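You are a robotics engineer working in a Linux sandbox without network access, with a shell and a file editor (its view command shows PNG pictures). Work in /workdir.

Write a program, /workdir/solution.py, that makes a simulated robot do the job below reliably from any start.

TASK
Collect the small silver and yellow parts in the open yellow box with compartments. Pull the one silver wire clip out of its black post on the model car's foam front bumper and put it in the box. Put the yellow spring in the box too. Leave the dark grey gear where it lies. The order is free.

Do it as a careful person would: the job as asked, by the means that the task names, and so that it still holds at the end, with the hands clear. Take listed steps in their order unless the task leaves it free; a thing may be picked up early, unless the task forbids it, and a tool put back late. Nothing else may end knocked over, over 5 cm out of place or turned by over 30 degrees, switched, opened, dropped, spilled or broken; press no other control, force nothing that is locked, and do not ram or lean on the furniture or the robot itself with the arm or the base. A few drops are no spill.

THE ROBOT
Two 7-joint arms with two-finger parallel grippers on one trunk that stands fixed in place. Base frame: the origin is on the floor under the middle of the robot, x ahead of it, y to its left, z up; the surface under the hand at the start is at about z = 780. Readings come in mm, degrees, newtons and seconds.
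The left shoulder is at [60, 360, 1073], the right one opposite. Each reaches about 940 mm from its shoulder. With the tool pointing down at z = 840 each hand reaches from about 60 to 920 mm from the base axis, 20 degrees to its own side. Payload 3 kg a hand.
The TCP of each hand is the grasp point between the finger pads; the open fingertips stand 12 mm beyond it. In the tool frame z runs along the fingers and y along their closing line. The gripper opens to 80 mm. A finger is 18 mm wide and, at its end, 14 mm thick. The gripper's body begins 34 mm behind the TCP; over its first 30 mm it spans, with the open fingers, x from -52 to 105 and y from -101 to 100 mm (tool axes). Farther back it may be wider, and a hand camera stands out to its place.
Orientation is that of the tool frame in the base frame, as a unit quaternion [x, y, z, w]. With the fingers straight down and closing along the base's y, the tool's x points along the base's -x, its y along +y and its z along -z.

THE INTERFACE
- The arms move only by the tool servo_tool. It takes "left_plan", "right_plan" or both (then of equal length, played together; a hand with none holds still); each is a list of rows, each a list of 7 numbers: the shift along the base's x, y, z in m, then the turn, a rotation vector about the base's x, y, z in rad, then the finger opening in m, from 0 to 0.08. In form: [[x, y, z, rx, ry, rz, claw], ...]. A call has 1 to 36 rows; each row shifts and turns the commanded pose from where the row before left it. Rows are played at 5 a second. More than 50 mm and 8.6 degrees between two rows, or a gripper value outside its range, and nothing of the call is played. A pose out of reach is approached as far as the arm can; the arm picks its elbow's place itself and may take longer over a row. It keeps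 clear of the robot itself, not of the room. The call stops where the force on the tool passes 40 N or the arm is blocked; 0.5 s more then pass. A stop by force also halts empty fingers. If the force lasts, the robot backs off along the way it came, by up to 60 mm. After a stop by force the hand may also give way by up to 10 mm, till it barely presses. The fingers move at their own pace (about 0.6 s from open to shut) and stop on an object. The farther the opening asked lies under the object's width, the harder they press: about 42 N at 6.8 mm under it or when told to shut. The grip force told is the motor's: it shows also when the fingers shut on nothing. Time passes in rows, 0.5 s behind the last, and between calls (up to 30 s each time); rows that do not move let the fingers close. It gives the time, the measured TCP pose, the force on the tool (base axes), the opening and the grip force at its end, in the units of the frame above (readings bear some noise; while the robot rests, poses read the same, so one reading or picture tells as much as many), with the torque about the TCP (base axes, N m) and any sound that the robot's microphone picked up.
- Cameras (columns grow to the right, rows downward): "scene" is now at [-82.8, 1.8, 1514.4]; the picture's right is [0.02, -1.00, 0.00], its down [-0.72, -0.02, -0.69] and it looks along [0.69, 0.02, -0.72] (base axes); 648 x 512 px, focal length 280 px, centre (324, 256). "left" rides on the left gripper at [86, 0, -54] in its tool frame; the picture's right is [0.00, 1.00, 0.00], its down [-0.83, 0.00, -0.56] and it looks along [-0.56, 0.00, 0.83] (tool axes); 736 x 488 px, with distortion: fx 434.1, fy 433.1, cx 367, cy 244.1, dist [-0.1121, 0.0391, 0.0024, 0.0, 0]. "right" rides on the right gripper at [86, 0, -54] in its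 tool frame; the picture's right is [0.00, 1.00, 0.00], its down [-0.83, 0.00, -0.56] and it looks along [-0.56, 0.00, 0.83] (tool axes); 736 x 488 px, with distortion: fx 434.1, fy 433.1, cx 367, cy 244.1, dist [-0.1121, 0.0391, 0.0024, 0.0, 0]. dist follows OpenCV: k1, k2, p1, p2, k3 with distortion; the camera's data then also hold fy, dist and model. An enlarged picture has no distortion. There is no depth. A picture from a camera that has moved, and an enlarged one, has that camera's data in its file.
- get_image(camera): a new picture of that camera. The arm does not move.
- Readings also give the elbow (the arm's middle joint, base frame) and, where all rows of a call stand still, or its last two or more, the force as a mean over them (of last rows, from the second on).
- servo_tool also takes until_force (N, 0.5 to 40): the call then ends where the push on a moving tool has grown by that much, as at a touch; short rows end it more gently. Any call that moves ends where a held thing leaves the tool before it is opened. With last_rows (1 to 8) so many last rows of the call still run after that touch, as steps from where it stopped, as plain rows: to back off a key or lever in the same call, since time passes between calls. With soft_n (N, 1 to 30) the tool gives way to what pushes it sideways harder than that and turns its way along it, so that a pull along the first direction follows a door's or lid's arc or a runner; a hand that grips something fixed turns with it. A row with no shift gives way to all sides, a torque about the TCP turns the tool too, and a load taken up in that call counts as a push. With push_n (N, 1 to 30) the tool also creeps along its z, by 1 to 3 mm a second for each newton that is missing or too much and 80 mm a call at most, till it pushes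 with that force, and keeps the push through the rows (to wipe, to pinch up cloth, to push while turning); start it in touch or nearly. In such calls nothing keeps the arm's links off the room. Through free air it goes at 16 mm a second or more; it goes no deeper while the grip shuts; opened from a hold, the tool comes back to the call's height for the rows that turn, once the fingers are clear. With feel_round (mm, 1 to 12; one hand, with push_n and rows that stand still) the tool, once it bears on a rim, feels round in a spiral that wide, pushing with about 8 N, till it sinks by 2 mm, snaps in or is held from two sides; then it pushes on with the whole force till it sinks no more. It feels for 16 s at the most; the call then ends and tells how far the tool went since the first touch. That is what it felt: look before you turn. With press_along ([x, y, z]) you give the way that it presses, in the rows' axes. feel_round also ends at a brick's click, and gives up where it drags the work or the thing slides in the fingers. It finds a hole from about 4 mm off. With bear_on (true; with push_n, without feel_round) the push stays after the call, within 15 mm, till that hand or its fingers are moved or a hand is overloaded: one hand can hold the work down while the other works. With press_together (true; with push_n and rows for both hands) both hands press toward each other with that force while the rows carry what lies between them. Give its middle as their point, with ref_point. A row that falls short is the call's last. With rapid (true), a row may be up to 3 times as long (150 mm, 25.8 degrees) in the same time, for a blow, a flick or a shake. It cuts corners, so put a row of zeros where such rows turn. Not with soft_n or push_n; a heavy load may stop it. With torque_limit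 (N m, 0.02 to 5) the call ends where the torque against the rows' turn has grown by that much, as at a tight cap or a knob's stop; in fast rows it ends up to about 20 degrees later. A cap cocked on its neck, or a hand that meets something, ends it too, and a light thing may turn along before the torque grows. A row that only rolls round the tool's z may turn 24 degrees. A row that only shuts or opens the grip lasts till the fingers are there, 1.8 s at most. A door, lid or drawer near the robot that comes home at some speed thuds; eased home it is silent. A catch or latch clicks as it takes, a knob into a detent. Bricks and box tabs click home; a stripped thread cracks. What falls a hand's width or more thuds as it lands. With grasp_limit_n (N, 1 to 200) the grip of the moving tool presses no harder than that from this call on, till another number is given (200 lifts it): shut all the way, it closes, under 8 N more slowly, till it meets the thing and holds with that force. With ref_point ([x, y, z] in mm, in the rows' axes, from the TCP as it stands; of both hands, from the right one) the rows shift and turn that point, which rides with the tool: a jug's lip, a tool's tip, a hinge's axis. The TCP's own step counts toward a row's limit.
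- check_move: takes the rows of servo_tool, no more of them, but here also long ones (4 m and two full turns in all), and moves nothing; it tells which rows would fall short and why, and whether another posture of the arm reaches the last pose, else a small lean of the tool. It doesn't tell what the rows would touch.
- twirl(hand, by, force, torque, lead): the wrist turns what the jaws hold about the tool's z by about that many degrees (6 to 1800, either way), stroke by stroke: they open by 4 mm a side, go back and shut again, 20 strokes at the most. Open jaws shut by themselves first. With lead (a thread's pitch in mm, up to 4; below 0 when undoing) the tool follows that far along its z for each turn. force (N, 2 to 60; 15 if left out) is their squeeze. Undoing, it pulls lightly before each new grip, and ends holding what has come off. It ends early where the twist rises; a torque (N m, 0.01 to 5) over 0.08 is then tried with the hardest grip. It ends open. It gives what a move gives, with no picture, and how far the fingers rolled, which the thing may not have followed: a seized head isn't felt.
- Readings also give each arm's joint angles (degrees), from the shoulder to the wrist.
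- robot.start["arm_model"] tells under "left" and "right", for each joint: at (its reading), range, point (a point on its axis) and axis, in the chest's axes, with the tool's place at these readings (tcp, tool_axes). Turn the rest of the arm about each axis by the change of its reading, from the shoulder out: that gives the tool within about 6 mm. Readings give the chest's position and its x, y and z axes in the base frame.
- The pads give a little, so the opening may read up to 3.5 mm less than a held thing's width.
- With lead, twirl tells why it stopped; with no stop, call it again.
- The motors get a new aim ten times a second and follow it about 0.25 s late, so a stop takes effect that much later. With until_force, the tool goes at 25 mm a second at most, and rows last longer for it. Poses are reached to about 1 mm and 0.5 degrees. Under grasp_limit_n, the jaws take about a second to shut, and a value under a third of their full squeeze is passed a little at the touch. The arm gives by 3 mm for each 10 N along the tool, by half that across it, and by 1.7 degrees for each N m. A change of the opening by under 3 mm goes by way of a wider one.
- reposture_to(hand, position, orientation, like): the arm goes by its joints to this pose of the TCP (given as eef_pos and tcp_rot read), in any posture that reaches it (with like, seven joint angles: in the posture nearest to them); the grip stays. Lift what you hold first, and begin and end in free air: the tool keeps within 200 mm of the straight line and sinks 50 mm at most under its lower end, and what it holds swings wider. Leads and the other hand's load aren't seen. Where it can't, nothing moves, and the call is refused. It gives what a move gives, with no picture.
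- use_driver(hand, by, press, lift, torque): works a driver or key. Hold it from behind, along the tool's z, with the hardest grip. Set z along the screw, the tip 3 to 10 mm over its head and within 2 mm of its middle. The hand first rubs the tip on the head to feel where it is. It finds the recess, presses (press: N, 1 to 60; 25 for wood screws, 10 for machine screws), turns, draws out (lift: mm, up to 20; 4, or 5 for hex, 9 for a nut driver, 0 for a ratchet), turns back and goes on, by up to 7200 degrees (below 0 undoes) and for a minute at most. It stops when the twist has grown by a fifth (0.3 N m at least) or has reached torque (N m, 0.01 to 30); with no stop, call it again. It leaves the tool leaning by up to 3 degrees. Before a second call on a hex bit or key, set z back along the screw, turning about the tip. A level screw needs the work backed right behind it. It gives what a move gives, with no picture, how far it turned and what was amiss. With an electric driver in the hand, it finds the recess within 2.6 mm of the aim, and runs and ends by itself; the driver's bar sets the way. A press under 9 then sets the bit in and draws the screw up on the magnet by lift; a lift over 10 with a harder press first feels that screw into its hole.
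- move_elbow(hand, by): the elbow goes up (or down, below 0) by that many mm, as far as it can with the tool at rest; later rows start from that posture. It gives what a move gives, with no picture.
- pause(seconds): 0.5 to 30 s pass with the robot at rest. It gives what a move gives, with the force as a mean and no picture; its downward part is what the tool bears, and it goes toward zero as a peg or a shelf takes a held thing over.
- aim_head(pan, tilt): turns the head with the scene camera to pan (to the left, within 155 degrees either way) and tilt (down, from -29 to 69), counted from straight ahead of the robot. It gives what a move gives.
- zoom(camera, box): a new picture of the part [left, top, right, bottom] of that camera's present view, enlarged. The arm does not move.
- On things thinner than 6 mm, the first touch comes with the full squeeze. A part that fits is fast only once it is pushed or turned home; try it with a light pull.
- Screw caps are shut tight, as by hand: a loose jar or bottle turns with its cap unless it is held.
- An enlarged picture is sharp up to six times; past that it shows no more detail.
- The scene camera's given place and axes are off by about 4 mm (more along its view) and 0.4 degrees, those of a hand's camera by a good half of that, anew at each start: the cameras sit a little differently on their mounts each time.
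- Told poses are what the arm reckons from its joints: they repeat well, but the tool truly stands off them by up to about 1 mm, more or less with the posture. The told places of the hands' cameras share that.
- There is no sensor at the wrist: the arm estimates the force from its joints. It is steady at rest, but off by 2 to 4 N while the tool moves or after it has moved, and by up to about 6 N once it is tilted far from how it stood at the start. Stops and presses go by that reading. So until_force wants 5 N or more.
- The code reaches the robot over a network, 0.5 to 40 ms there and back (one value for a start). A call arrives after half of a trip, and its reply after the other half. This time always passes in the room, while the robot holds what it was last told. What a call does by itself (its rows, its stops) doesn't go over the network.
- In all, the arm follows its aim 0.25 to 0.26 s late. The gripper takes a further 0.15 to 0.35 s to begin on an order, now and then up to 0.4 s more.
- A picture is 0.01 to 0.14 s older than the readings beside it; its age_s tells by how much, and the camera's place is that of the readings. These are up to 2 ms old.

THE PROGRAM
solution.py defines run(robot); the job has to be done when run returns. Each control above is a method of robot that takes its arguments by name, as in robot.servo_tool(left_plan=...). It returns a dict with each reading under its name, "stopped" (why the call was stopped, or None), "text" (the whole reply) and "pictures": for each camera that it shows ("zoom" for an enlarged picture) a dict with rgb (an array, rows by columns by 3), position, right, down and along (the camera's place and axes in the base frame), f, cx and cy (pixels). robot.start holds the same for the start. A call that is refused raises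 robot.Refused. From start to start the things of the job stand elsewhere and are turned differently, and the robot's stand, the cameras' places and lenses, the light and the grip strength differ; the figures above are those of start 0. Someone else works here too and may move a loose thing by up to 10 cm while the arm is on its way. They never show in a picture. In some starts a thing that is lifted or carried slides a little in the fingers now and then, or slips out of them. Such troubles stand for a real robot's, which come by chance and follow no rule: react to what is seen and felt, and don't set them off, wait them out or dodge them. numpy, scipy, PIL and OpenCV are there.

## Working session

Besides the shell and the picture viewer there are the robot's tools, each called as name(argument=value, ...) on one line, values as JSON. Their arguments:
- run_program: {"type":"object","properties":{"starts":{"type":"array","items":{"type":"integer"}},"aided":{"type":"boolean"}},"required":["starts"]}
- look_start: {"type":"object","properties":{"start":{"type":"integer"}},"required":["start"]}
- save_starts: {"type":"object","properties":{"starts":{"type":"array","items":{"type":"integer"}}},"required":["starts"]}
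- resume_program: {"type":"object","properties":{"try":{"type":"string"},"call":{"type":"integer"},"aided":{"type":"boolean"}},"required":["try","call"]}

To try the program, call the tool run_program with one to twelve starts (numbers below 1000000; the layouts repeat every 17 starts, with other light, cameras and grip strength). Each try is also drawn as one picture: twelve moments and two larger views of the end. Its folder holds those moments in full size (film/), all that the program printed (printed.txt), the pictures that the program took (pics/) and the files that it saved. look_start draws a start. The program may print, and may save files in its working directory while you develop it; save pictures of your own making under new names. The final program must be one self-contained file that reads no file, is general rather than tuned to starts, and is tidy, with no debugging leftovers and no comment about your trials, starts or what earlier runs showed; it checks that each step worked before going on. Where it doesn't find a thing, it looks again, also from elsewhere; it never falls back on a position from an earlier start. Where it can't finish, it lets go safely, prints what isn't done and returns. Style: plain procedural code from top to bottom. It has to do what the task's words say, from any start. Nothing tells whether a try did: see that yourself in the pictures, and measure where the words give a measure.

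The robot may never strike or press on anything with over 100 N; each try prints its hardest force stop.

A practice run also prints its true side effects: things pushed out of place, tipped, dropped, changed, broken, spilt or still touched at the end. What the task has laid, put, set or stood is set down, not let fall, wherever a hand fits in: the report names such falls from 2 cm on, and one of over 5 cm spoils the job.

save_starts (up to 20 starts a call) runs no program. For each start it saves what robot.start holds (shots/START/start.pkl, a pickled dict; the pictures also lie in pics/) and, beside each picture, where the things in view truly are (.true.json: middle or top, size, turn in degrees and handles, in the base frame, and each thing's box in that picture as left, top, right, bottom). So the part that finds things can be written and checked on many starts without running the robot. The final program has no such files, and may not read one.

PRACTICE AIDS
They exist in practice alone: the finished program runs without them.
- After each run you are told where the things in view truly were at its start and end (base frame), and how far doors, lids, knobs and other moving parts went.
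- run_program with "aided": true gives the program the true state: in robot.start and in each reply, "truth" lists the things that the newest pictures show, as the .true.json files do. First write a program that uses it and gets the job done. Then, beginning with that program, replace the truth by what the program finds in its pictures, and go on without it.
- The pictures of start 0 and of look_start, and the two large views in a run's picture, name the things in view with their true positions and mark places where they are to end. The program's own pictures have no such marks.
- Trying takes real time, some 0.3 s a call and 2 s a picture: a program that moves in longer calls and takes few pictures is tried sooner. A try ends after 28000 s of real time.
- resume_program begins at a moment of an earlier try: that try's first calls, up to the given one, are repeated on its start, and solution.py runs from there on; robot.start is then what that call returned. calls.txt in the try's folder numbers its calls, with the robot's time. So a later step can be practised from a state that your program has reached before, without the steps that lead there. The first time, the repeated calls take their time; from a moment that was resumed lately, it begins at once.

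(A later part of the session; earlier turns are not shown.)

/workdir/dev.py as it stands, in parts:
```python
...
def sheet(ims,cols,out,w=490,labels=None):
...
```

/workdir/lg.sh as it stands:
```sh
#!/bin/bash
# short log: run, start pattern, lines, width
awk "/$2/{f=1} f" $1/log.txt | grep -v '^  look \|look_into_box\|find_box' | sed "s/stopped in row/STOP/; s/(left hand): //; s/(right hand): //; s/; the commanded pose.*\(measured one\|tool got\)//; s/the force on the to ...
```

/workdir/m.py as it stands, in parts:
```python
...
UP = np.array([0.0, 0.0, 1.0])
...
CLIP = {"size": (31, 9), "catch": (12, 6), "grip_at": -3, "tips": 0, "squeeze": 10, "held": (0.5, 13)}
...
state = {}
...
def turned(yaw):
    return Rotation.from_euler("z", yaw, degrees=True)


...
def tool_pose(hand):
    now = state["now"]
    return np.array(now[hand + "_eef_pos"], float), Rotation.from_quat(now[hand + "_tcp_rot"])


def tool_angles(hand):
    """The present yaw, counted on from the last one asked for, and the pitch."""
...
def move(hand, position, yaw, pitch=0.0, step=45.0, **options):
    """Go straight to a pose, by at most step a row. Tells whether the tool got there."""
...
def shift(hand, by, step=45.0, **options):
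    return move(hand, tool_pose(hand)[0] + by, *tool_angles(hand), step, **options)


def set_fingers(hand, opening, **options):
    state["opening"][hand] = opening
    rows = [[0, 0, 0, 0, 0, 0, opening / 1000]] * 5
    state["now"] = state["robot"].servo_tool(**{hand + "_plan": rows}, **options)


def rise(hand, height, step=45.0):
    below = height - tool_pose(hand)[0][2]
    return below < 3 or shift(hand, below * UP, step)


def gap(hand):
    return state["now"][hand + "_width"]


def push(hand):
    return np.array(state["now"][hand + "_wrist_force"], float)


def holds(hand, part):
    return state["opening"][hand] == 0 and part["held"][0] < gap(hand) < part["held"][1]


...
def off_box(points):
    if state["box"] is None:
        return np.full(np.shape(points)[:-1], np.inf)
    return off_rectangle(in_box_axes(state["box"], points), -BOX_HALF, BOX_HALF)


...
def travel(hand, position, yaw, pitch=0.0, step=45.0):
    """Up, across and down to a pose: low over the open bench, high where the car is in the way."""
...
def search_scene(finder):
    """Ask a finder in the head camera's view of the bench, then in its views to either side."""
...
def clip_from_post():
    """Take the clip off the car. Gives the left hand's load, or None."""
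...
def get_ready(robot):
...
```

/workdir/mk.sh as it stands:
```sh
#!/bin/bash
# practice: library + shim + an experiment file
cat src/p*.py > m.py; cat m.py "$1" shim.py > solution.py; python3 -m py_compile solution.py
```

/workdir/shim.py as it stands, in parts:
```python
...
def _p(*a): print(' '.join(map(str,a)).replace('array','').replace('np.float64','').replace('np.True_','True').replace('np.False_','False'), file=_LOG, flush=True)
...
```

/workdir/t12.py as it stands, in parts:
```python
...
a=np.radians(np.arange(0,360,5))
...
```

```bash
cd /workdir; grep RES runs/026_start18/log.txt; tail -14 runs/026_start18/log.txt | cut -c1-200
```

```text
RES 3.5 10 -3 direct tilt 81 z 0.6 (0.7, 17.9) None up False False  left
RES 3.5 10 -3 two tilt 112 z 0.7 (5.2, 0.0) None up False False  
RES 3.5 10 -3 ramp tilt 112 z 0.5 (4.5, 0.1) None up False False  
RES 3.5 10 -8 direct tilt 112 z 0.7 (8.5, 14.0) 8.5 up True True  
RES 3.5 10 -8 two tilt 112 z 0.6 (4.0, 0.1) None up False False  left
RES 3.5 10 -8 ramp tilt 112 z 0.6 (8.3, 20.2) 8.3 up True True  
RES 3.5 4 -3 direct tilt 112 z 0.6 (8.5, 15.4) 8.5 up True True  
RES 3.5 4 -3 two tilt 112 z 0.7 (8.6, 14.6) 8.6 up True True  
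RES 3.5 4 -3 ramp tilt 112 z 0.5 (3.8, 0.0) None up False False  
RES 3.5 4 -8 direct tilt 112 z 0.9 (3.6, 0.1) None up False False  
RES 3.5 4 -8 two tilt 112 z 0.7 (3.2, 0.0) None up False False  
RES 3.5 4 -8 ramp tilt 112 z 0.8 (8.6, 15.8) 4.3 up True False  
RES 3.5 10 -3 direct tilt 112 z 0.6 (3.2, 0.1) None up False False  
RES 3.5 10 -3 two tilt 112 z 0.7 (2.9, 0.1) None up False False  
RES 3.5 10 -3 ramp tilt 112 z 0.8 (4.5, 0.1) None up False False  
RES 3.5 10 -8 direct tilt 112 z 0.7 (5.0, 0.0) None up False False  
RES 3.5 10 -8 two tilt 112 z 0.7 (8.6, 12.5) 8.6 up True True  
RES 3.5 10 -8 ramp tilt 112 z 0.7 (8.6, 12.7) 8.6 up True True  
RES 3.5 4 -3 direct tilt 81 z 0.8 (3.6, 0.0) None up False False  
RES 3.5 4 -3 two tilt 112 z 0.5 (4.1, 0.1) None up False False  
RES 3.5 4 -3 ramp tilt 112 z 0.7 (9.2, 3.4) 9.2 up True True  
RES 3.5 4 -8 direct tilt 112 z 0.9 (4.3, 0.1) None up False False  
RES 3.5 4 -8 two tilt 112 z 0.6 (3.8, 0.0) None up False False  
RES 3.5 4 -8 ramp tilt 112 z 0.5 (4.1, 0.6) None up False False  
RES 3.5 10 -3 direct tilt 112 z 0.7 (8.6, 9.7) 8.5 up True True  
RES 3.5 10 -3 two tilt 112 z 0.7 (4.5, 0.1) 4.5 up True True STUCK left
RES 3.5 10 -3 direct tilt 112 z 0.7 (8.6, 9.7) 8.5 up True True  
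#216 t477.6 l n5 [520.9, -44.3, 840.3] F [-1.5, 0.3, -0.8] w 22.5 0.0 q7 16.7   
#217 t478.3 l n1 [523.2, -48.2, 822.3] F [-1.5, -0.8, -0.4] w 22.5 0.1 q7 14.2   
#218 t479.8 l n5 [523.1, -46.8, 795.2] F [-1.4, -0.5, -0.6] w 22.5 0.1 q7 15.2   
#219 t481.6 l n8 [523.2, -47.0, 792.7] F [-2.3, -0.4, 0.1] w 22.5 0.1 q7 15.2 stopped in row 7 (left hand): the force on the tool changed by as much as was asked; the commanded pose now lies on the ro
#220 t484.3 l n5 [523.1, -47.1, 792.7] F [-2.7, -0.4, -1.8] w 13.1 0.1 q7 15.0   
#221 t486.0 l n5 [523.1, -47.1, 792.7] F [-2.3, -0.4, -1.3] w 4.5 0.1 q7 15.0 stopped in row 3 (left hand): the held thing left the tool; the commanded pose is now the measured one  {'body clip': ([53
#222 t487.3 l n4 [523.0, -46.6, 840.1] F [-2.8, -1.0, -0.4] w 4.5 0.1 q7 13.8   {'body clip': ([531.0, -46.0, 834.0], 148.0, 74, [824.0, 844.0])}
#223 t490.0 l n11 [563.0, -16.5, 839.6] F [-1.7, -0.4, 0.2] w 4.5 0.0 q7 57.3   {'body clip': ([567.0, -9.0, 833.0], -158.0, 74, [823.0, 843.0])}
#224 t491.8 l n6 [564.2, -16.3, 797.5] F [-1.6, -0.9, -1.1] w 4.5 0.1 q7 57.5   {'body clip': ([568.0, -9.0, 791.0], -160.0, 74, [781.0, 801.0])}
#225 t493.5 l n5 [564.2, -16.3, 797.5] F [-1.0, -1.0, -0.7] w 15.5 0.1 q7 57.5   {'body clip': ([566.0, -4.0, 791.0], -160.0, 74, [781.0, 801.0])}
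#226 t494.8 l n4 [563.9, -16.2, 839.7] F [0.1, -0.5, -1.6] w 15.5 0.1 q7 57.3   {'body clip': ([566.0, -4.0, 833.0], -160.0, 74, [823.0, 843.0])}
RES 3.5 10 -3 two tilt 112 z 0.7 (4.5, 0.1) 4.5 up True True STUCK left
END {'front left body pad': ([840.0, 87.0, 922.0], None, None, None), 'body clip': ([566.0, -4.0, 833.0], -160.0, 74, [823.0, 843.0]), 'parts tray': ([479.0, 201.0, 795.0], 88.0, 0, [780.0, 811.0]), '
```

```bash
cd /workdir && cat > e_stick.py <<'E'
def true_of(name): return np.array(_T[name][0])
MODES=[(0,-8,6,'ramp'),(1.5,-8,6,'ramp'),(3,-8,6,'ramp'),(1.5,-8,6,'direct'),(1.5,-3,6,'ramp'),(0,8,3,'ramp'),(1.5,8,3,'ramp')]
def rows_to(h, ops, **o):
    state['opening'][h]=ops[-1]
    state['now']=state['robot'].servo_tool(**{h+'_plan':[[0,0,0,0,0,0,float(w)/1000] for w in ops]},**o)
def run(robot):
    get_ready(robot); state["car"] = search_scene(find_car); state['box']=search_scene(find_box)
    h='left'; clip_from_post(); hub=state['car']['hub']
    if not holds(h,CLIP): _p('RES slipped early'); return
    G=[np.array([x,y,780.]) for x in range(400,int(hub[0])-170,10) for y in range(-60,330,10)]
    home=max(G,key=lambda p:min(off_box(p)-30,np.linalg.norm(p[:2]-hub[:2]-[-180,-214])-40,hub[0]-102-p[0],110))
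    travel(h,home+20*UP,0); set_fingers(h,20); rise(h,850)
    rng=np.random.default_rng(int(home[1]+hub[0]))
    for k in range(42):
        press,ga,target,style=MODES[k%len(MODES)]
        c=true_of('body clip'); yaw,tilt=_T['body clip'][1:3]; c[2]=780
        if c[0]>hub[0]-125 or off_box(c)<35: _p('RES out',c); return
        axis=yaw+(90 if tilt<95 else -90); yaw=(axis+100)%180-100
        at=c+turned(axis).apply([ga,0,0])+12*UP+np.r_[rng.normal(0,.5,2),0]
        if gap(h)<20: set_fingers(h,23)
        move(h,at+30*UP,yaw); move(h,at+4*UP,yaw,0,8); move(h,at-4*UP,yaw,0,1,until_force=5)
        if press: shift(h,-press*UP,1)
        z=tool_pose(h)[0][2]; f=push(h)[2]
        if style=='ramp': rows_to(h,list(np.linspace(16,target,14))+[target]*3,grasp_limit_n=10)
        else: set_fingers(h,target,grasp_limit_n=6)
        g=gap(h),state['now']['left_grasp_force']; st=state['now']['stopped']
        rise(h,840,20); up=true_of('body clip')[2]>815; up2=False; g2=None
        p=home+np.r_[rng.uniform(-15,15,2),0]; y2=rng.uniform(-60,40)
        if up:
            move(h,np.r_[p[:2],840],y2); up2=true_of('body clip')[2]>815; g2=gap(h); move(h,np.r_[p[:2],rng.choice([797,812])],y2,0,12); set_fingers(h,23); rise(h,830,20)
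        else: set_fingers(h,23)
        stuck=true_of('body clip')[2]>812
        _p('RES',press,ga,target,style,'tilt',tilt,'z',round(z-at[2],1),f,g,g2,'up',up,up2,'STUCK'*int(stuck),(st or '')[28:60])
        if stuck: return
E
./mk.sh e_stick.py
```

```text
(no output)
```

run_program(starts=[0,3,5,9], aided=true)

```text
start 0: the program ran to its end; ended at 38 s after 27 calls; force stops 0; side effects: none; picture: runs/027_start0/film.png
truly, at the start (base frame, mm): front left body pad middle [740.0, 187.0, 922.0], turned to -0.0 degrees (shut -12.0, open 12.0); body clip middle [736.0, 187.0, 912.0], turned -90.0 degrees; parts tray middle [382.0, 7.0, 795.0], turned -89.0 degrees; shock spring middle [470.0, -110.0, 802.0], turned -90.0 degrees; rear left body pad middle [700.0, -284.0, 955.0], turned to -0.0 degrees (shut -12.0, open 12.0); rear left wheel nut middle [650.0, -226.0, 880.0], turned -90.0 degrees; rear left wheel hub middle [662.0, -226.0, 880.0], turned to 0.0 degrees (shut 0.0, open 360.0); rear left wheel middle [672.0, -226.0, 880.0], turned -90.0 degrees; rear left tyre warmer middle [671.0, -226.0, 879.0], turned -90.0 degrees; black battery plug middle [738.0, -54.0, 888.0], turned -90.0 degrees; black battery lead middle [786.0, -31.0, 923.0]; left battery strap middle [753.0, -115.0, 881.0], turned to -0.0 degrees (shut 0.0, open 100.0); motor fan rotor middle [729.0, 0.0, 876.0], turned to 0.0 degrees (shut 0.0, open 360.0); dusting brush middle [680.0, 390.0, 791.0], turned -4.0 degrees; battery pack middle [753.0, -120.0, 867.0], turned -90.0 degrees; front left wheel nut middle [650.0, 104.0, 880.0], turned -90.0 degrees
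truly, at the end (base frame, mm): front left body pad middle [740.0, 187.0, 922.0], turned to 3.4 degrees (shut -12.0, open 12.0); body clip middle [710.0, 329.0, 787.0], turned -135.0 degrees; parts tray middle [382.0, 7.0, 795.0], turned -89.0 degrees; shock spring middle [470.0, -110.0, 802.0], turned -90.0 degrees; front left wheel hub middle [662.0, 104.0, 880.0], turned to -0.0 degrees (shut 0.0, open 360.0); front left wheel middle [672.0, 104.0, 880.0], turned -90.0 degrees; front left wheel nut middle [650.0, 104.0, 880.0], turned -90.0 degrees; front left tyre warmer middle [672.0, 104.0, 879.0], turned -90.0 degrees; plastic shaving middle [726.0, 221.0, 784.0], turned -140.0 degrees; middle body pad middle [801.0, 99.0, 943.0], turned to -0.0 degrees (shut -4.0, open 44.0); dusting brush middle [680.0, 390.0, 791.0], turned -4.0 degrees; motor fan rotor middle [729.0, 0.0, 876.0], turned to 0.0 degrees (shut 0.0, open 360.0); model race car middle [796.0, -47.0, 949.0], turned -90.0 degrees; front left warmer lead middle [791.0, 31.0, 787.0]; black battery lead middle [786.0, -31.0, 923.0]; front right tyre warmer middle [929.0, 104.0, 879.0], turned -90.0 degrees
truly, parts that move: front left body pad turns from -12 (shut) to 12 (open) degrees: -0 at the start, -0 to 3.8 on the way, 3.4 at the end; rear left body pad turns from -12 (shut) to 12 (open) degrees: -0 at the start, -0 to -0 on the way, -0 at the end; rear left wheel hub turns from 0 (shut) to 360 (open) degrees: 0 at the start, 0 to 0 on the way, 0 at the end; left battery strap turns from 0 (shut) to 100 (open) degrees: -0 at the start, -0 to -0 on the way, -0 at the end; motor fan rotor turns from 0 (shut) to 360 (open) degrees: 0 at the start, 0 to 0 on the way, 0 at the end; front left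 wheel hub turns from 0 (shut) to 360 (open) degrees: -0 at the start, -0 to -0 on the way, -0 at the end; front left steering knuckle turns from -18 (shut) to 18 (open) degrees: 0 at the start, 0 to 0 on the way, 0 at the end; middle body pad turns from -4 (shut) to 44 (open) degrees: -0 at the start, -0 to -0 on the way, -0 at the end

start 3: the program ran to its end; ended at 355 s after 202 calls; force stops 16, the hardest at 40 N; side effects: clip is still touched; picture: runs/027_start3/film.png
truly, at the start (base frame, mm): front left body pad middle [840.0, 137.0, 922.0], turned to -0.0 degrees (shut -12.0, open 12.0); body clip middle [836.0, 137.0, 912.0], turned -90.0 degrees; parts tray middle [416.0, -99.0, 795.0], turned -144.0 degrees; shock spring middle [570.0, -160.0, 802.0], turned -90.0 degrees; rear left body pad middle [800.0, -334.0, 955.0], turned to -0.0 degrees (shut -12.0, open 12.0); rear left wheel nut middle [750.0, -276.0, 880.0], turned -90.0 degrees; rear left wheel hub middle [762.0, -276.0, 880.0], turned to 0.0 degrees (shut 0.0, open 360.0); rear left wheel middle [772.0, -276.0, 880.0], turned -90.0 degrees; rear left tyre warmer middle [772.0, -276.0, 879.0], turned -90.0 degrees; pinion gear middle [510.0, -260.0, 787.0], turned -90.0 degrees; front left wheel nut middle [750.0, 54.0, 880.0], turned -90.0 degrees; front left wheel hub middle [762.0, 54.0, 880.0], turned to -0.0 degrees (shut 0.0, open 360.0); front left wheel middle [772.0, 54.0, 880.0], turned -90.0 degrees; front left tyre warmer middle [772.0, 54.0, 879.0], turned -90.0 degrees; dry grass stalk middle [697.0, -347.0, 784.0], turned -112.0 degrees; front left steering knuckle middle [782.0, 54.0, 882.0], turned to 0.0 degrees (shut -18.0, open 18.0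)
truly, at the end (base frame, mm): front left body pad middle [840.0, 137.0, 922.0], turned to -0.3 degrees (shut -12.0, open 12.0); body clip middle [420.0, 132.0, 819.0], turned -105.0 degrees; parts tray middle [416.0, -99.0, 795.0], turned -144.0 degrees; shock spring middle [570.0, -160.0, 802.0], turned -90.0 degrees; front left wheel nut middle [750.0, 54.0, 880.0], turned -90.0 degrees; front left wheel hub middle [762.0, 54.0, 880.0], turned to -0.0 degrees (shut 0.0, open 360.0); front left wheel middle [772.0, 54.0, 880.0], turned -90.0 degrees; front left tyre warmer middle [771.0, 54.0, 879.0], turned -90.0 degrees; front left steering knuckle middle [782.0, 54.0, 882.0], turned to 0.0 degrees (shut -18.0, open 18.0); plastic shaving middle [826.0, 171.0, 784.0], turned -140.0 degrees; pinion gear middle [510.0, -260.0, 787.0], turned -90.0 degrees; dusting brush middle [780.0, 340.0, 791.0], turned -4.0 degrees; hex driver middle [747.0, -584.0, 792.0], turned 4.0 degrees; hex driver middle [750.0, -552.0, 792.0], turned 1.0 degrees; hex driver middle [753.0, -520.0, 792.0], turned -2.0 degrees
truly, parts that move: front left body pad turns from -12 (shut) to 12 (open) degrees: -0 at the start, -0.3 to -0 on the way, -0.3 at the end; rear left body pad turns from -12 (shut) to 12 (open) degrees: -0 at the start, -0 to -0 on the way, -0 at the end; rear left wheel hub turns from 0 (shut) to 360 (open) degrees: 0 at the start, 0 to 0 on the way, 0 at the end; front left wheel hub turns from 0 (shut) to 360 (open) degrees: -0 at the start, -0 to -0 on the way, -0 at the end; front left steering knuckle turns from -18 (shut) to 18 (open) degrees: 0 at the start, 0 to 0 on the way, 0 at the end; left battery strap turns from 0 (shut) to 100 (open) degrees: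 -0 at the start, -0 to -0 on the way, -0 at the end; motor fan rotor turns from 0 (shut) to 360 (open) degrees: 0 at the start, 0 to 0 on the way, 0 at the end; middle body pad turns from -4 (shut) to 44 (open) degrees: -0 at the start, -0 to -0 on the way, -0 at the end

start 5: the program ran to its end; ended at 526 s after 323 calls; force stops 32, the hardest at 40 N; side effects: none; picture: runs/027_start5/film.png
truly, at the start (base frame, mm): front left body pad middle [790.0, 137.0, 922.0], turned to -0.0 degrees (shut -12.0, open 12.0); body clip middle [786.0, 137.0, 912.0], turned -90.0 degrees; parts tray middle [342.0, -80.0, 795.0], turned -154.0 degrees; shock spring middle [520.0, -160.0, 802.0], turned -90.0 degrees; rear left wheel nut middle [700.0, -276.0, 880.0], turned -90.0 degrees; rear left wheel hub middle [711.0, -276.0, 880.0], turned to 0.0 degrees (shut 0.0, open 360.0); rear left wheel middle [722.0, -276.0, 880.0], turned -90.0 degrees; rear left tyre warmer middle [721.0, -276.0, 879.0], turned -90.0 degrees; black battery plug middle [788.0, -104.0, 888.0], turned -90.0 degrees; left battery strap middle [803.0, -165.0, 881.0], turned to -0.0 degrees (shut 0.0, open 100.0); battery pack middle [803.0, -170.0, 867.0], turned -90.0 degrees; motor fan rotor middle [779.0, -50.0, 876.0], turned to 0.0 degrees (shut 0.0, open 360.0); black battery lead middle [836.0, -81.0, 923.0]; leaf crumb middle [715.0, -246.0, 784.0], turned -112.0 degrees; pinion gear middle [460.0, -260.0, 787.0], turned -90.0 degrees; leaf crumb middle [721.0, -287.0, 784.0], turned -112.0 degrees
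truly, at the end (base frame, mm): front left body pad middle [790.0, 137.0, 922.0], turned to 2.1 degrees (shut -12.0, open 12.0); body clip middle [381.0, 204.0, 784.0], turned 122.0 degrees; parts tray middle [342.0, -80.0, 795.0], turned -154.0 degrees; shock spring middle [520.0, -160.0, 802.0], turned -90.0 degrees; front left wheel nut middle [700.0, 54.0, 880.0], turned -90.0 degrees; front left wheel hub middle [712.0, 54.0, 880.0], turned to -0.0 degrees (shut 0.0, open 360.0); front left wheel middle [722.0, 54.0, 880.0], turned -90.0 degrees; front left tyre warmer middle [722.0, 54.0, 879.0], turned -90.0 degrees; dusting brush middle [730.0, 340.0, 791.0], turned -4.0 degrees; front left steering knuckle middle [732.0, 54.0, 882.0], turned to 0.0 degrees (shut -18.0, open 18.0); hex driver middle [697.0, -584.0, 792.0], turned 4.0 degrees; hex driver middle [700.0, -552.0, 792.0], turned 1.0 degrees; hex driver middle [703.0, -520.0, 792.0], turned -2.0 degrees; sponge middle [710.0, 460.0, 796.0]; wheel wrench middle [660.0, -660.0, 793.0], turned -6.0 degrees; pinion gear middle [460.0, -260.0, 787.0], turned -90.0 degrees
truly, parts that move: front left body pad turns from -12 (shut) to 12 (open) degrees: -0 at the start, -0 to 2.1 on the way, 2.1 at the end; rear left wheel hub turns from 0 (shut) to 360 (open) degrees: 0 at the start, 0 to 0 on the way, 0 at the end; left battery strap turns from 0 (shut) to 100 (open) degrees: -0 at the start, -0 to -0 on the way, -0 at the end; motor fan rotor turns from 0 (shut) to 360 (open) degrees: 0 at the start, 0 to 0 on the way, 0 at the end; front left wheel hub turns from 0 (shut) to 360 (open) degrees: -0 at the start, -0 to -0 on the way, -0 at the end; front left steering knuckle turns from -18 (shut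) to 18 (open) degrees: 0 at the start, 0 to 0 on the way, 0 at the end; front right body pad turns from -12 (shut) to 12 (open) degrees: -0 at the start, -0 to -0 on the way, -0 at the end; car power button slides from 0 (shut) to 2 (open) mm: -0 at the start, -0 to -0 on the way, -0 at the end

start 9: the program ran to its end; ended at 581 s after 333 calls; force stops 23, the hardest at 40 N; side effects: none; picture: runs/027_start9/film.png
truly, at the start (base frame, mm): front left body pad middle [740.0, 187.0, 922.0], turned to -0.0 degrees (shut -12.0, open 12.0); body clip middle [736.0, 187.0, 912.0], turned -90.0 degrees; parts tray middle [389.0, 305.0, 795.0], turned -29.0 degrees; shock spring middle [470.0, -110.0, 802.0], turned -90.0 degrees; socket screw middle [405.0, 284.0, 786.0], turned 132.0 degrees; socket screw middle [457.0, 324.0, 786.0], turned -24.0 degrees; socket screw middle [434.0, 271.0, 786.0], turned -14.0 degrees; socket screw middle [409.0, 355.0, 786.0], turned 153.0 degrees; pinion gear middle [410.0, -210.0, 787.0], turned -90.0 degrees; front left wheel nut middle [650.0, 104.0, 880.0], turned -90.0 degrees; front left wheel hub middle [662.0, 104.0, 880.0], turned to -0.0 degrees (shut 0.0, open 360.0); rear left wheel nut middle [650.0, -226.0, 880.0], turned -90.0 degrees; front left wheel middle [672.0, 104.0, 880.0], turned -90.0 degrees; front left tyre warmer middle [672.0, 104.0, 879.0], turned -90.0 degrees; front left steering knuckle middle [682.0, 104.0, 882.0], turned to 0.0 degrees (shut -18.0, open 18.0); rear left wheel middle [672.0, -226.0, 880.0], turned -90.0 degrees
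truly, at the end (base frame, mm): front left body pad middle [740.0, 187.0, 922.0], turned to 0.3 degrees (shut -12.0, open 12.0); body clip middle [402.0, 65.0, 784.0], turned 137.0 degrees; parts tray middle [389.0, 305.0, 795.0], turned -29.0 degrees; shock spring middle [470.0, -110.0, 802.0], turned -90.0 degrees; socket screw middle [434.0, 271.0, 786.0], turned -14.0 degrees; socket screw middle [405.0, 284.0, 786.0], turned 132.0 degrees; front left wheel nut middle [650.0, 104.0, 880.0], turned -90.0 degrees; front left wheel hub middle [662.0, 104.0, 880.0], turned to -0.0 degrees (shut 0.0, open 360.0); socket screw middle [457.0, 324.0, 786.0], turned -24.0 degrees; front left wheel middle [672.0, 104.0, 880.0], turned -90.0 degrees; front left tyre warmer middle [672.0, 104.0, 879.0], turned -90.0 degrees; front left steering knuckle middle [682.0, 104.0, 882.0], turned to 0.0 degrees (shut -18.0, open 18.0); socket screw middle [409.0, 355.0, 786.0], turned 153.0 degrees; pinion gear middle [410.0, -210.0, 787.0], turned -90.0 degrees; motor fan rotor middle [729.0, 0.0, 876.0], turned to -0.0 degrees (shut 0.0, open 360.0); black battery plug middle [738.0, -54.0, 888.0], turned -90.0 degrees
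truly, parts that move: front left body pad turns from -12 (shut) to 12 (open) degrees: -0 at the start, -0 to 0.3 on the way, 0.3 at the end; front left wheel hub turns from 0 (shut) to 360 (open) degrees: -0 at the start, -0 to -0 on the way, -0 at the end; front left steering knuckle turns from -18 (shut) to 18 (open) degrees: 0 at the start, 0 to 0 on the way, 0 at the end; rear left body pad turns from -12 (shut) to 12 (open) degrees: -0 at the start, -0 to -0 on the way, -0 at the end; motor fan rotor turns from 0 (shut) to 360 (open) degrees: 0 at the start, 0 to 0 on the way, -0 at the end; middle body pad turns from -4 (shut) to 44 (open) degrees: -0 at the start, -0 to -0 on the way, -0 at the end; car power button slides from 0 (shut) to 2 (open) mm: -0 at the start, -0 to -0 on the way, -0 at the end; front right body pad turns from -12 (shut) to 12 (open) degrees: -0 at the start, -0 to -0 on the way, -0 at the end
```

```bash
cd /workdir; grep -h RES runs/027_start*/log.txt | sort -s -k2,5 | cut -c1-130; ./lg.sh runs/027_start5 'RES' 45 170
```

```text
RES 0 -8 6 ramp tilt 81 z 0.2 0.3 (9.0, 9.0) 9.0 up True True  
RES 0 -8 6 ramp tilt 112 z 0.2 1.6 (9.0, 9.9) 9.0 up True True  
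RES 0 -8 6 ramp tilt 112 z 0.3 1.0 (8.6, 8.4) 8.6 up True True  
RES 0 -8 6 ramp tilt 81 z 0.2 0.9 (8.6, 16.5) 8.6 up True True  
RES 0 -8 6 ramp tilt 81 z 0.5 1.7 (8.8, 7.3) 8.8 up True True  
RES 0 -8 6 ramp tilt 81 z 0.5 -0.3 (8.6, 10.3) 8.6 up True True  
RES 0 -8 6 ramp tilt 81 z 0.5 0.7 (4.8, 0.0) None up False False  
RES 0 -8 6 ramp tilt 81 z 0.7 0.3 (6.2, 0.1) None up False False  
RES 0 -8 6 ramp tilt 112 z 0.5 1.2 (8.6, 11.6) 8.6 up True True  
RES 0 -8 6 ramp tilt 81 z 0.3 2.0 (6.8, 0.0) None up False False  
RES 0 -8 6 ramp tilt 81 z 0.1 0.3 (6.0, 0.1) None up False False  
RES 0 -8 6 ramp tilt 112 z 0.2 0.2 (5.0, 0.0) None up False False  
RES 0 -8 6 ramp tilt 112 z 0.0 -0.1 (6.6, 0.1) None up False False  
RES 0 -8 6 ramp tilt 112 z 0.1 0.5 (9.0, 8.3) 9.0 up True True  
RES 0 -8 6 ramp tilt 81 z -0.1 0.0 (8.6, 9.8) 8.6 up True True  
RES 0 -8 6 ramp tilt 112 z -0.1 -0.5 (8.4, 14.2) 8.4 up True True  
RES 0 8 3 ramp tilt 112 z 0.6 -0.1 (3.5, 0.2) None up False False  
RES 0 8 3 ramp tilt 112 z 0.2 1.4 (3.5, 0.0) None up False False  
RES 0 8 3 ramp tilt 81 z 0.1 1.4 (4.7, 0.0) None up False False  
RES 0 8 3 ramp tilt 81 z 0.6 0.6 (3.4, 0.1) None up False False  
RES 0 8 3 ramp tilt 81 z 0.4 0.4 (3.8, 0.0) None up False False  
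RES 0 8 3 ramp tilt 81 z 0.1 -0.3 (3.8, 0.0) None up False False  
RES 0 8 3 ramp tilt 112 z 0.4 1.0 (2.8, 0.1) None up False False  
RES 0 8 3 ramp tilt 81 z 0.5 -0.3 (4.0, 0.0) None up False False  
RES 0 8 3 ramp tilt 112 z 0.4 0.5 (3.4, 0.1) None up False False  
RES 0 8 3 ramp tilt 112 z 0.0 1.3 (1.8, 0.1) None up False False  
RES 0 8 3 ramp tilt 112 z 0.1 0.6 (3.6, 0.1) None up False False  
RES 0 8 3 ramp tilt 112 z 0.0 0.4 (2.4, 0.0) None up False False  
RES 0 8 3 ramp tilt 112 z 0.1 1.4 (2.8, 0.1) None up False False  
RES 0 8 3 ramp tilt 112 z 0.0 -0.8 (2.8, 0.1) None up False False  
RES 0 8 3 ramp tilt 112 z 0.0 -0.1 (3.2, 0.1) None up False False  
RES 1.5 -3 6 ramp tilt 112 z 0.1 2.1 (30.8, 0.1) None up False False  : the force on the tool passed i
RES 1.5 -3 6 ramp tilt 112 z 0.2 3.1 (17.2, 0.1) None up False False  : the force on the tool passed i
RES 1.5 -3 6 ramp tilt 81 z 0.1 3.2 (17.2, 0.1) None up False False  : the force on the tool passed i
RES 1.5 -3 6 ramp tilt 81 z 0.5 2.9 (13.4, 0.0) None up False False  : the force on the tool passed i
RES 1.5 -3 6 ramp tilt 81 z 0.3 3.5 (19.6, 1.4) None up False False  : the force on the tool passed i
RES 1.5 -3 6 ramp tilt 81 z 0.3 3.1 (10.6, 0.0) None up False False  ): the force on the tool passed 
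RES 1.5 -3 6 ramp tilt 112 z 0.2 4.6 (16.8, 0.1) None up False False  : the force on the tool passed i
RES 1.5 -3 6 ramp tilt 81 z 0.5 3.9 (10.6, 0.2) None up False False  : the force on the tool passed i
RES 1.5 -3 6 ramp tilt 81 z 0.3 3.8 (14.0, 0.5) None up False False  ): the force on the tool passed 
RES 1.5 -3 6 ramp tilt 112 z 0.0 3.2 (16.2, 0.2) None up False False  : the force on the tool passed i
RES 1.5 -3 6 ramp tilt 112 z 0.0 1.4 (19.0, 0.1) None up False False  : the force on the tool passed i
RES 1.5 -3 6 ramp tilt 112 z 0.0 2.6 (16.4, 0.1) None up False False  : the force on the tool passed i
RES 1.5 -3 6 ramp tilt 112 z 0.1 3.5 (12.8, 0.0) None up False False  ): the force on the tool passed 
RES 1.5 -3 6 ramp tilt 112 z -0.1 1.9 (14.8, 0.1) None up False False  : the force on the tool passed i
RES 1.5 -3 6 ramp tilt 112 z 0.1 4.7 (11.6, 1.0) None up False False  ): the force on the tool passed 
RES 1.5 -8 6 direct tilt 81 z 0.1 7.0 (8.2, 16.4) None up False False  
RES 1.5 -8 6 direct tilt 112 z 0.3 3.0 (16.4, 0.0) None up False False  : the force on the tool passed i
RES 1.5 -8 6 direct tilt 81 z 0.1 4.9 (13.7, 0.0) None up False False  : the force on the tool passed i
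RES 1.5 -8 6 direct tilt 81 z 0.3 2.9 (13.8, 0.1) None up False False  : the force on the tool passed i
RES 1.5 -8 6 direct tilt 81 z 0.4 2.2 (20.6, 0.0) None up False False  : the force on the tool passed i
RES 1.5 -8 6 direct tilt 81 z 0.6 3.8 (20.8, 0.1) None up False False  : the force on the tool passed i
RES 1.5 -8 6 direct tilt 112 z 0.7 2.7 (17.2, 0.1) None up False False  : the force on the tool passed i
RES 1.5 -8 6 direct tilt 81 z 0.4 4.4 (22.4, 0.0) None up False False  : the force on the tool passed i
RES 1.5 -8 6 direct tilt 81 z 0.5 4.0 (34.0, 0.0) None up False False  : the force on the tool passed i
RES 1.5 -8 6 direct tilt 112 z 0.2 1.9 (9.0, 8.4) 9.0 up True True  
RES 1.5 -8 6 direct tilt 112 z 0.0 5.7 (9.0, 8.0) 9.0 up True True  
RES 1.5 -8 6 direct tilt 112 z 0.0 3.8 (5.6, 0.0) None up False False  
RES 1.5 -8 6 direct tilt 81 z 0.2 3.3 (9.0, 4.4) None up False False  
RES 1.5 -8 6 direct tilt 81 z 0.1 1.4 (6.4, 0.4) None up False False  
RES 1.5 -8 6 direct tilt 112 z 0.1 2.6 (8.8, 8.4) 8.8 up True True  
RES 1.5 -8 6 ramp tilt 81 z 0.0 2.5 (17.2, 0.1) None up False False  : the force on the tool passed i
RES 1.5 -8 6 ramp tilt 112 z 0.2 7.1 (14.0, 0.1) None up False False  : the force on the tool passed i
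RES 1.5 -8 6 ramp tilt 112 z -0.1 3.8 (8.6, 0.0) None up False False  ): the force on the tool passed 
RES 1.5 -8 6 ramp tilt 81 z 0.1 4.0 (6.2, 2.7) 6.2 up True True STUCK 
RES 1.5 -8 6 ramp tilt 81 z 0.3 3.3 (15.0, 0.1) None up False False  : the force on the tool passed i
RES 1.5 -8 6 ramp tilt 112 z 0.4 3.4 (6.2, 0.2) None up False False  ): the force on the tool passed 
RES 1.5 -8 6 ramp tilt 81 z 0.5 2.1 (19.8, 0.0) None up False False  : the force on the tool passed i
RES 1.5 -8 6 ramp tilt 112 z 0.6 2.7 (14.0, 0.1) None up False False  : the force on the tool passed i
RES 1.5 -8 6 ramp tilt 81 z 0.6 2.7 (17.0, 0.0) None up False False  : the force on the tool passed i
RES 1.5 -8 6 ramp tilt 81 z 0.4 1.4 (14.0, 0.0) None up False False  : the force on the tool passed i
RES 1.5 -8 6 ramp tilt 112 z 0.1 1.8 (18.4, 0.0) None up False False  : the force on the tool passed i
RES 1.5 -8 6 ramp tilt 112 z 0.0 2.8 (6.2, 0.1) None up False False  
RES 1.5 -8 6 ramp tilt 112 z 0.0 3.3 (14.4, 0.1) None up False False  : the force on the tool passed i
RES 1.5 -8 6 ramp tilt 81 z -0.2 2.8 (8.8, 0.6) None up False False  ): the force on the tool passed 
RES 1.5 -8 6 ramp tilt 81 z 0.1 2.5 (10.6, 0.0) None up False False  : the force on the tool passed i
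RES 1.5 -8 6 ramp tilt 112 z 0.0 2.3 (15.4, 0.1) None up False False  : the force on the tool passed i
RES 1.5 8 3 ramp tilt 112 z 0.1 3.7 (20.3, 0.1) None up False False  : the force on the tool passed i
RES 1.5 8 3 ramp tilt 112 z 0.3 2.8 (15.2, 0.0) None up False False  : the force on the tool passed i
RES 1.5 8 3 ramp tilt 81 z 0.2 3.3 (19.1, 0.0) None up False False  : the force on the tool passed i
RES 1.5 8 3 ramp tilt 81 z 0.3 3.9 (14.6, 0.1) None up False False  : the force on the tool passed i
RES 1.5 8 3 ramp tilt 81 z 0.5 8.1 (16.6, 0.1) None up False False  : the force on the tool passed i
RES 1.5 8 3 ramp tilt 80 z 0.4 1.3 (5.0, 0.0) None up False False  ): the force on the tool passed 
RES 1.5 8 3 ramp tilt 112 z 0.6 4.0 (19.8, 0.0) None up False False  : the force on the tool passed i
RES 1.5 8 3 ramp tilt 81 z 0.3 3.6 (14.0, 0.1) None up False False  : the force on the tool passed i
RES 1.5 8 3 ramp tilt 112 z 0.3 3.9 (11.2, 0.0) None up False False  : the force on the tool passed i
RES 1.5 8 3 ramp tilt 112 z -0.2 2.2 (18.8, 0.1) None up False False  : the force on the tool passed i
RES 1.5 8 3 ramp tilt 112 z 0.0 0.9 (15.6, 0.0) None up False False  : the force on the tool passed i
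RES 1.5 8 3 ramp tilt 112 z 0.1 2.8 (2.2, 0.1) None up False False  
RES 1.5 8 3 ramp tilt 112 z 0.1 2.2 (8.0, 0.0) None up False False  ): the force on the tool passed 
RES 1.5 8 3 ramp tilt 112 z 0.0 -0.1 (16.0, 0.2) None up False False  : the force on the tool passed i
RES 1.5 8 3 ramp tilt 112 z -0.1 0.5 (4.0, 0.5) None up False False  ): the force on the tool passed 
RES 3 -8 6 ramp tilt 81 z 0.3 8.3 (19.5, 0.0) None up False False  : the force on the tool passed i
RES 3 -8 6 ramp tilt 112 z 0.3 8.7 (18.3, 0.0) None up False False  : the force on the tool passed i
RES 3 -8 6 ramp tilt 112 z 0.2 0.5 (5.5, 0.1) None up False False  
RES 3 -8 6 ramp tilt 81 z 0.3 9.2 (20.0, 0.1) None up False False  : the force on the tool passed i
RES 3 -8 6 ramp tilt 81 z 0.5 10.6 (18.0, 1.0) None up False False  : the force on the tool passed i
RES 3 -8 6 ramp tilt 81 z 0.3 11.5 (17.6, 0.0) None up False False  : the force on the tool passed i
RES 3 -8 6 ramp tilt 112 z 0.3 9.9 (20.2, 0.1) None up False False  : the force on the tool passed i
RES 3 -8 6 ramp tilt 81 z 0.4 12.5 (14.0, 0.1) None up False False  : the force on the tool passed i
RES 3 -8 6 ramp tilt 81 z 0.5 12.1 (19.6, 0.1) None up False False  : the force on the tool passed i
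RES 3 -8 6 ramp tilt 112 z 0.1 8.6 (12.8, 0.1) None up False False  : the force on the tool passed i
RES 3 -8 6 ramp tilt 112 z -0.1 7.9 (14.8, 0.7) None up False False  : the force on the tool passed i
RES 3 -8 6 ramp tilt 112 z 0.0 6.8 (14.8, 0.5) None up False False  : the force on the tool passed i
RES 3 -8 6 ramp tilt 81 z -0.1 8.4 (15.6, 0.1) None up False False  : the force on the tool passed i
RES 3 -8 6 ramp tilt 81 z -0.1 6.4 (18.4, 0.0) None up False False  : the force on the tool passed i
RES 3 -8 6 ramp tilt 112 z -0.1 7.3 (15.8, 0.2) None up False False  : the force on the tool passed i
RES slipped early
RES 0 -8 6 ramp tilt 81 z 0.5 1.7 (8.8, 7.3) 8.8 up True True 
#42 t64.1 l n1 [387.8, 162.0, 822.1] F [0.4, -0.4, 0.8] w 22.8 0.1 q7 62.6 
#43 t65.6 l n5 [388.6, 161.9, 795.9] F [-0.5, -0.3, -0.1] w 22.8 0.0 q7 71.3 
#44 t67.4 l n8 [387.8, 161.7, 792.4] F [0.2, 1.5, -0.7] w 22.8 0.0 q7 71.5 STOP 6 touch 
#45 t68.5 l n3 [387.9, 161.6, 792.3] F [-0.3, 2.7, 3.3] w 23.0 0.9 q7 71.5 
#46 t71.0 l n17 [388.1, 161.2, 792.3] F [-0.9, 0.5, -1.2] w 15.0 0.1 q7 70.9 STOP 6 the force on the tool passed its limit at 40 N (the readings are from after the stop) 
#47 t73.1 l n4 [388.7, 161.3, 840.0] F [-1.5, 0.0, -0.9] w 7.8 0.0 q7 59.2 
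#48 t74.8 l n5 [388.7, 161.3, 840.1] F [-1.0, 0.0, -0.7] w 22.8 0.1 q7 59.2 
RES 1.5 -8 6 ramp tilt 81 z 0.3 3.3 (15.0, 0.1) None up False False : the force on the tool passed i
#49 t75.5 l n1 [387.6, 161.2, 821.6] F [0.3, 0.3, 0.6] w 22.8 0.1 q7 63.9 
#50 t77.2 l n5 [388.1, 160.4, 795.8] F [-0.7, 0.2, -0.3] w 22.8 0.2 q7 72.1 
#51 t79.0 l n8 [388.8, 160.9, 792.4] F [-0.6, -1.1, -0.7] w 22.8 0.0 q7 71.1 STOP 6 touch 
#52 t80.5 l n5 [388.7, 160.8, 792.3] F [-2.5, 0.7, 9.2] w 23.0 0.9 q7 71.4 
#53 t81.5 l n17 [388.8, 160.5, 792.4] F [-0.9, -0.5, -0.9] w 20.0 0.1 q7 71.4 STOP 1 the force on the tool passed its limit at 40 N (the readings are from after the stop)
#54 t82.8 l n4 [389.2, 160.7, 839.7] F [1.3, 0.6, -1.2] w 6.0 0.0 q7 59.7 
#55 t84.7 l n5 [389.2, 160.7, 839.7] F [0.6, 0.3, -1.4] w 23.2 0.1 q7 59.7 
RES 3 -8 6 ramp tilt 81 z 0.3 9.2 (20.0, 0.1) None up False False : the force on the tool passed i
#56 t85.4 l n1 [386.9, 160.6, 822.1] F [0.5, 0.4, -1.3] w 23.2 0.1 q7 64.7 
#57 t86.9 l n5 [387.2, 160.9, 796.3] F [0.7, 0.0, 0.5] w 23.2 0.0 q7 70.9 
#58 t88.7 l n9 [387.3, 160.9, 792.4] F [0.9, 1.4, 0.2] w 23.2 0.0 q7 71.8 STOP 6 touch 
#59 t89.8 l n3 [387.2, 160.9, 792.3] F [-0.1, 2.0, 2.9] w 23.2 0.4 q7 71.9 
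#60 t91.4 l n5 [387.2, 160.6, 792.3] F [-1.6, -0.4, 3.9] w 13.8 0.1 q7 71.8 STOP 1 the force on the tool passed its limit at 40 N (the readings are from after the stop) 
#61 t93.2 l n4 [386.7, 161.2, 840.2] F [0.0, 1.2, -0.8] w 6.8 0.1 q7 59.6 
#62 t95.2 l n5 [386.7, 161.2, 840.2] F [-0.4, 1.0, -0.8] w 22.6 0.1 q7 59.6 
RES 1.5 -8 6 direct tilt 81 z 0.3 2.9 (13.8, 0.1) None up False False : the force on the tool passed i
#63 t95.9 l n1 [391.9, 163.0, 822.1] F [-0.8, -0.5, 0.0] w 22.6 0.1 q7 64.3 
#64 t97.4 l n5 [392.9, 163.7, 796.1] F [-0.8, 0.4, -0.6] w 22.6 0.1 q7 70.4 
#65 t99.2 l n9 [392.4, 164.1, 792.5] F [-1.1, -0.9, 0.0] w 22.6 0.1 q7 72.0 STOP 7 touch 
#66 t100.3 l n3 [392.4, 164.0, 792.5] F [-1.7, -0.2, 2.9] w 22.6 0.1 q7 71.9 
#67 t102.0 l n17 [392.2, 163.7, 792.5] F [0.2, 1.1, -0.5] w 13.4 0.0 q7 71.7 STOP 4 the force on the tool passed its limit at 40 N (the readings are from after the stop) 
#68 t103.3 l n4 [391.8, 163.8, 840.0] F [1.1, -0.4, -1.1] w 4.8 0.1 q7 60.0 
#69 t105.3 l n5 [392.0, 163.7, 840.0] F [0.9, -0.2, -1.4] w 22.6 0.0 q7 60.1 
RES 1.5 -3 6 ramp tilt 81 z 0.5 2.9 (13.4, 0.0) None up False False : the force on the tool passed i
#70 t106.0 l n1 [402.5, 168.5, 821.7] F [-0.5, 0.1, -0.9] w 22.6 0.0 q7 62.8 
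#71 t107.5 l n5 [402.7, 167.7, 795.8] F [1.7, 0.5, -0.1] w 22.6 0.0 q7 69.5 
#72 t109.4 l n8 [402.8, 168.6, 792.6] F [-0.5, 0.1, 0.6] w 22.6 0.0 q7 69.0 STOP 7 touch 
#73 t113.9 l n17 [402.7, 168.6, 792.6] F [0.6, -0.1, -0.3] w 3.4 0.1 q7 69.0 {body clip: ([394.0, 165.0, 781.0], -64.0, 81, [773.0, 788.0])}
#74 t115.2 l n4 [402.9, 169.0, 839.5] F [-0.1, 0.1, -0.9] w 3.4 0.0 q7 58.4 
#75 t117.1 l n5 [402.8, 168.4, 839.7] F [0.5, 1.2, 0.0] w 23.4 0.0 q7 58.6 
RES 0 8 3 ramp tilt 81 z 0.6 0.6 (3.4, 0.1) None up False False 
#76 t117.8 l n1 [401.3, 167.7, 822.7] F [-0.6, 0.9, 0.1] w 23.4 0.1 q7 62.7 
#77 t119.5 l n6 [401.9, 169.5, 795.2] F [-0.1, -0.5, -0.4] w 23.4 0.0 q7 69.7 
#78 t121.2 l n8 [401.8, 169.4, 792.3] F [0.2, 0.2, 0.8] w 23.4 0.0 q7 69.3 STOP 5 touch 
#79 t122.3 l n3 [401.8, 169.4, 792.3] F [-0.7, 0.7, 3.9] w 23.6 0.1 q7 69.5 
#80 t124.1 l n17 [401.5, 169.3, 792.7] F [0.7, -0.1, 0.1] w 14.6 0.1 q7 69.7 STOP 3 the force on the tool passed its limit at 40 N (the readings are from after the stop) 
```

```bash
cd /workdir && cp e_stick.py e_stick2.py && cat > e_unstick.py <<'E'
def true_of(name): return np.array(_T[name][0])
def run(robot):
    state.update(robot=robot, now=robot.start, mount={}, mount_error={}, yaw={'left':0.,'right':0.}, opening={'left':23.,'right':80.}, car=None, box=None, pan=None, working='left', holder=None)
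    h='left'; state['yaw'][h]=tool_angles(h)[0]
    robot.get_image(camera='left')
    def rep(w):
        p,r=tool_pose(h); c=true_of('body clip'); _p('RES',w,'gap',gap(h),'local',r.inv().apply(c-p),_T['body clip'][1:3]); return c[2]<800
    set_fingers(h,23); rep('start'); robot.zoom(camera='left',box=[300,200,440,300])
    for lim in (5,15,200,200):
        set_fingers(h,0,grasp_limit_n=lim); rep(f'shut{lim}'); set_fingers(h,23)
        if rep('open'): return
    robot.zoom(camera='left',box=[300,200,440,300])
    p=tool_pose(h)[0]; yaw=tool_angles(h)[0]
    for pitch in (0,30,-30,50,-50):
        move(h,np.r_[p[:2],815],yaw,pitch); move(h,np.r_[p[:2],785],yaw,pitch,3,until_force=6); rep(f'down{pitch}'); rise(h,830)
        robot.get_image(camera='left')
        if rep('up'): return
E
./mk.sh e_unstick.py
```

```text
(no output)
```

resume_program(try="027_start3", call=202, aided=true)

```text
start 3: the program ran to its end; ended at 366 s after 7 calls; force stops 16, the hardest at 40 N; side effects: none; picture: runs/028_start3/film.png
truly, at the start (base frame, mm): front left body pad middle [840.0, 137.0, 922.0], turned to -0.0 degrees (shut -12.0, open 12.0); body clip middle [836.0, 137.0, 912.0], turned -90.0 degrees; parts tray middle [416.0, -99.0, 795.0], turned -144.0 degrees; shock spring middle [570.0, -160.0, 802.0], turned -90.0 degrees; rear left body pad middle [800.0, -334.0, 955.0], turned to -0.0 degrees (shut -12.0, open 12.0); rear left wheel nut middle [750.0, -276.0, 880.0], turned -90.0 degrees; rear left wheel hub middle [762.0, -276.0, 880.0], turned to 0.0 degrees (shut 0.0, open 360.0); rear left wheel middle [772.0, -276.0, 880.0], turned -90.0 degrees; rear left tyre warmer middle [772.0, -276.0, 879.0], turned -90.0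 degrees; pinion gear middle [510.0, -260.0, 787.0], turned -90.0 degrees; front left wheel nut middle [750.0, 54.0, 880.0], turned -90.0 degrees; front left wheel hub middle [762.0, 54.0, 880.0], turned to -0.0 degrees (shut 0.0, open 360.0); front left wheel middle [772.0, 54.0, 880.0], turned -90.0 degrees; front left tyre warmer middle [772.0, 54.0, 879.0], turned -90.0 degrees; dry grass stalk middle [697.0, -347.0, 784.0], turned -112.0 degrees; front left steering knuckle middle [782.0, 54.0, 882.0], turned to 0.0 degrees (shut -18.0, open 18.0)
truly, at the end (base frame, mm): body clip middle [425.0, 149.0, 784.0], turned 43.0 degrees; parts tray middle [416.0, -99.0, 795.0], turned -144.0 degrees; shock spring middle [570.0, -160.0, 802.0], turned -90.0 degrees; front left wheel middle [772.0, 54.0, 880.0], turned -90.0 degrees; front left tyre warmer middle [771.0, 54.0, 879.0], turned -90.0 degrees; pinion gear middle [510.0, -260.0, 787.0], turned -90.0 degrees; dusting brush middle [780.0, 340.0, 791.0], turned -4.0 degrees; hex driver middle [747.0, -584.0, 792.0], turned 4.0 degrees; hex driver middle [750.0, -552.0, 792.0], turned 1.0 degrees; hex driver middle [753.0, -520.0, 792.0], turned -2.0 degrees
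truly, parts that move: front left body pad turns from -12 (shut) to 12 (open) degrees: -0 at the start, -0.3 to -0 on the way, -0.3 at the end; rear left body pad turns from -12 (shut) to 12 (open) degrees: -0 at the start, -0 to -0 on the way, -0 at the end; rear left wheel hub turns from 0 (shut) to 360 (open) degrees: 0 at the start, 0 to 0 on the way, 0 at the end; front left wheel hub turns from 0 (shut) to 360 (open) degrees: -0 at the start, -0 to -0 on the way, -0 at the end; front left steering knuckle turns from -18 (shut) to 18 (open) degrees: 0 at the start, 0 to 0 on the way, 0 at the end; left battery strap turns from 0 (shut) to 100 (open) degrees: -0 at the start, -0 to -0 on the way, -0 at the end; motor fan rotor turns from 0 (shut) to 360 (open) degrees: 0 at the start, 0 to 0 on the way, 0 at the end; middle body pad turns from -4 (shut) to 44 (open) degrees: -0 at the start, -0 to -0 on the way, -0 at the end
```

```bash
cd /workdir; cut -c1-200 runs/028_start3/log.txt; ls runs/028_start3/pics | tail; python3 - <<'E'
import dev,cv2,glob
fs=sorted(glob.glob('runs/028_start3/pics/*.png'))[-2:]
dev.sheet([cv2.imread(f)[...,::-1] for f in fs],2,'v/a.png',600,fs)
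E
```

```text
#2 t356.6 l n5 [414.7, 144.1, 829.7] F [-1.0, -1.5, 0.2] w 23.0 0.1 q7 24.7   
RES start gap 23.0 local [ -8.  -10.5  10.7] (-105.0, 74)
#4 t359.6 l n5 [414.7, 144.1, 829.7] F [-0.8, -0.4, -0.7] w 2.0 17.0 q7 24.7   {'body clip': ([422.0, 140.0, 819.0], -106.0, 83, [810.0, 827.0])}
RES shut5 gap 2.0 local [-8.  -2.3 10.8] (-106.0, 83)
#5 t361.5 l n5 [414.7, 144.1, 829.7] F [-0.6, -0.3, 0.1] w 23.0 0.1 q7 24.7   {'body clip': ([420.0, 132.0, 819.0], -102.0, 77, [809.0, 828.0])}
RES open gap 23.0 local [ -8.  -10.5  10.7] (-102.0, 77)
#6 t364.2 l n5 [414.7, 144.1, 829.7] F [-1.0, -0.3, 1.5] w 1.2 15.6 q7 24.7   {'body clip': ([422.0, 140.0, 819.0], -104.0, 87, [812.0, 825.0])}
RES shut15 gap 1.2 local [-8.  -2.3 10.8] (-104.0, 87)
#7 t366.2 l n5 [414.7, 144.1, 829.8] F [-0.9, -0.9, 0.6] w 23.4 0.1 q7 24.7   {'body clip': ([425.0, 149.0, 784.0], 43.0, 112, [775.0, 793.0])}
RES open gap 23.4 local [-8.5  7.1 45.9] (43.0, 112)
END {'front left body pad': ([840.0, 137.0, 922.0], None, None, None), 'body clip': ([425.0, 149.0, 784.0], 43.0, 112, [775.0, 793.0]), 'parts tray': ([416.0, -99.0, 795.0], -144.0, 0, [780.0, 811.0])
242_left.json
242_left.png
244_zoom.json
244_zoom.png
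```

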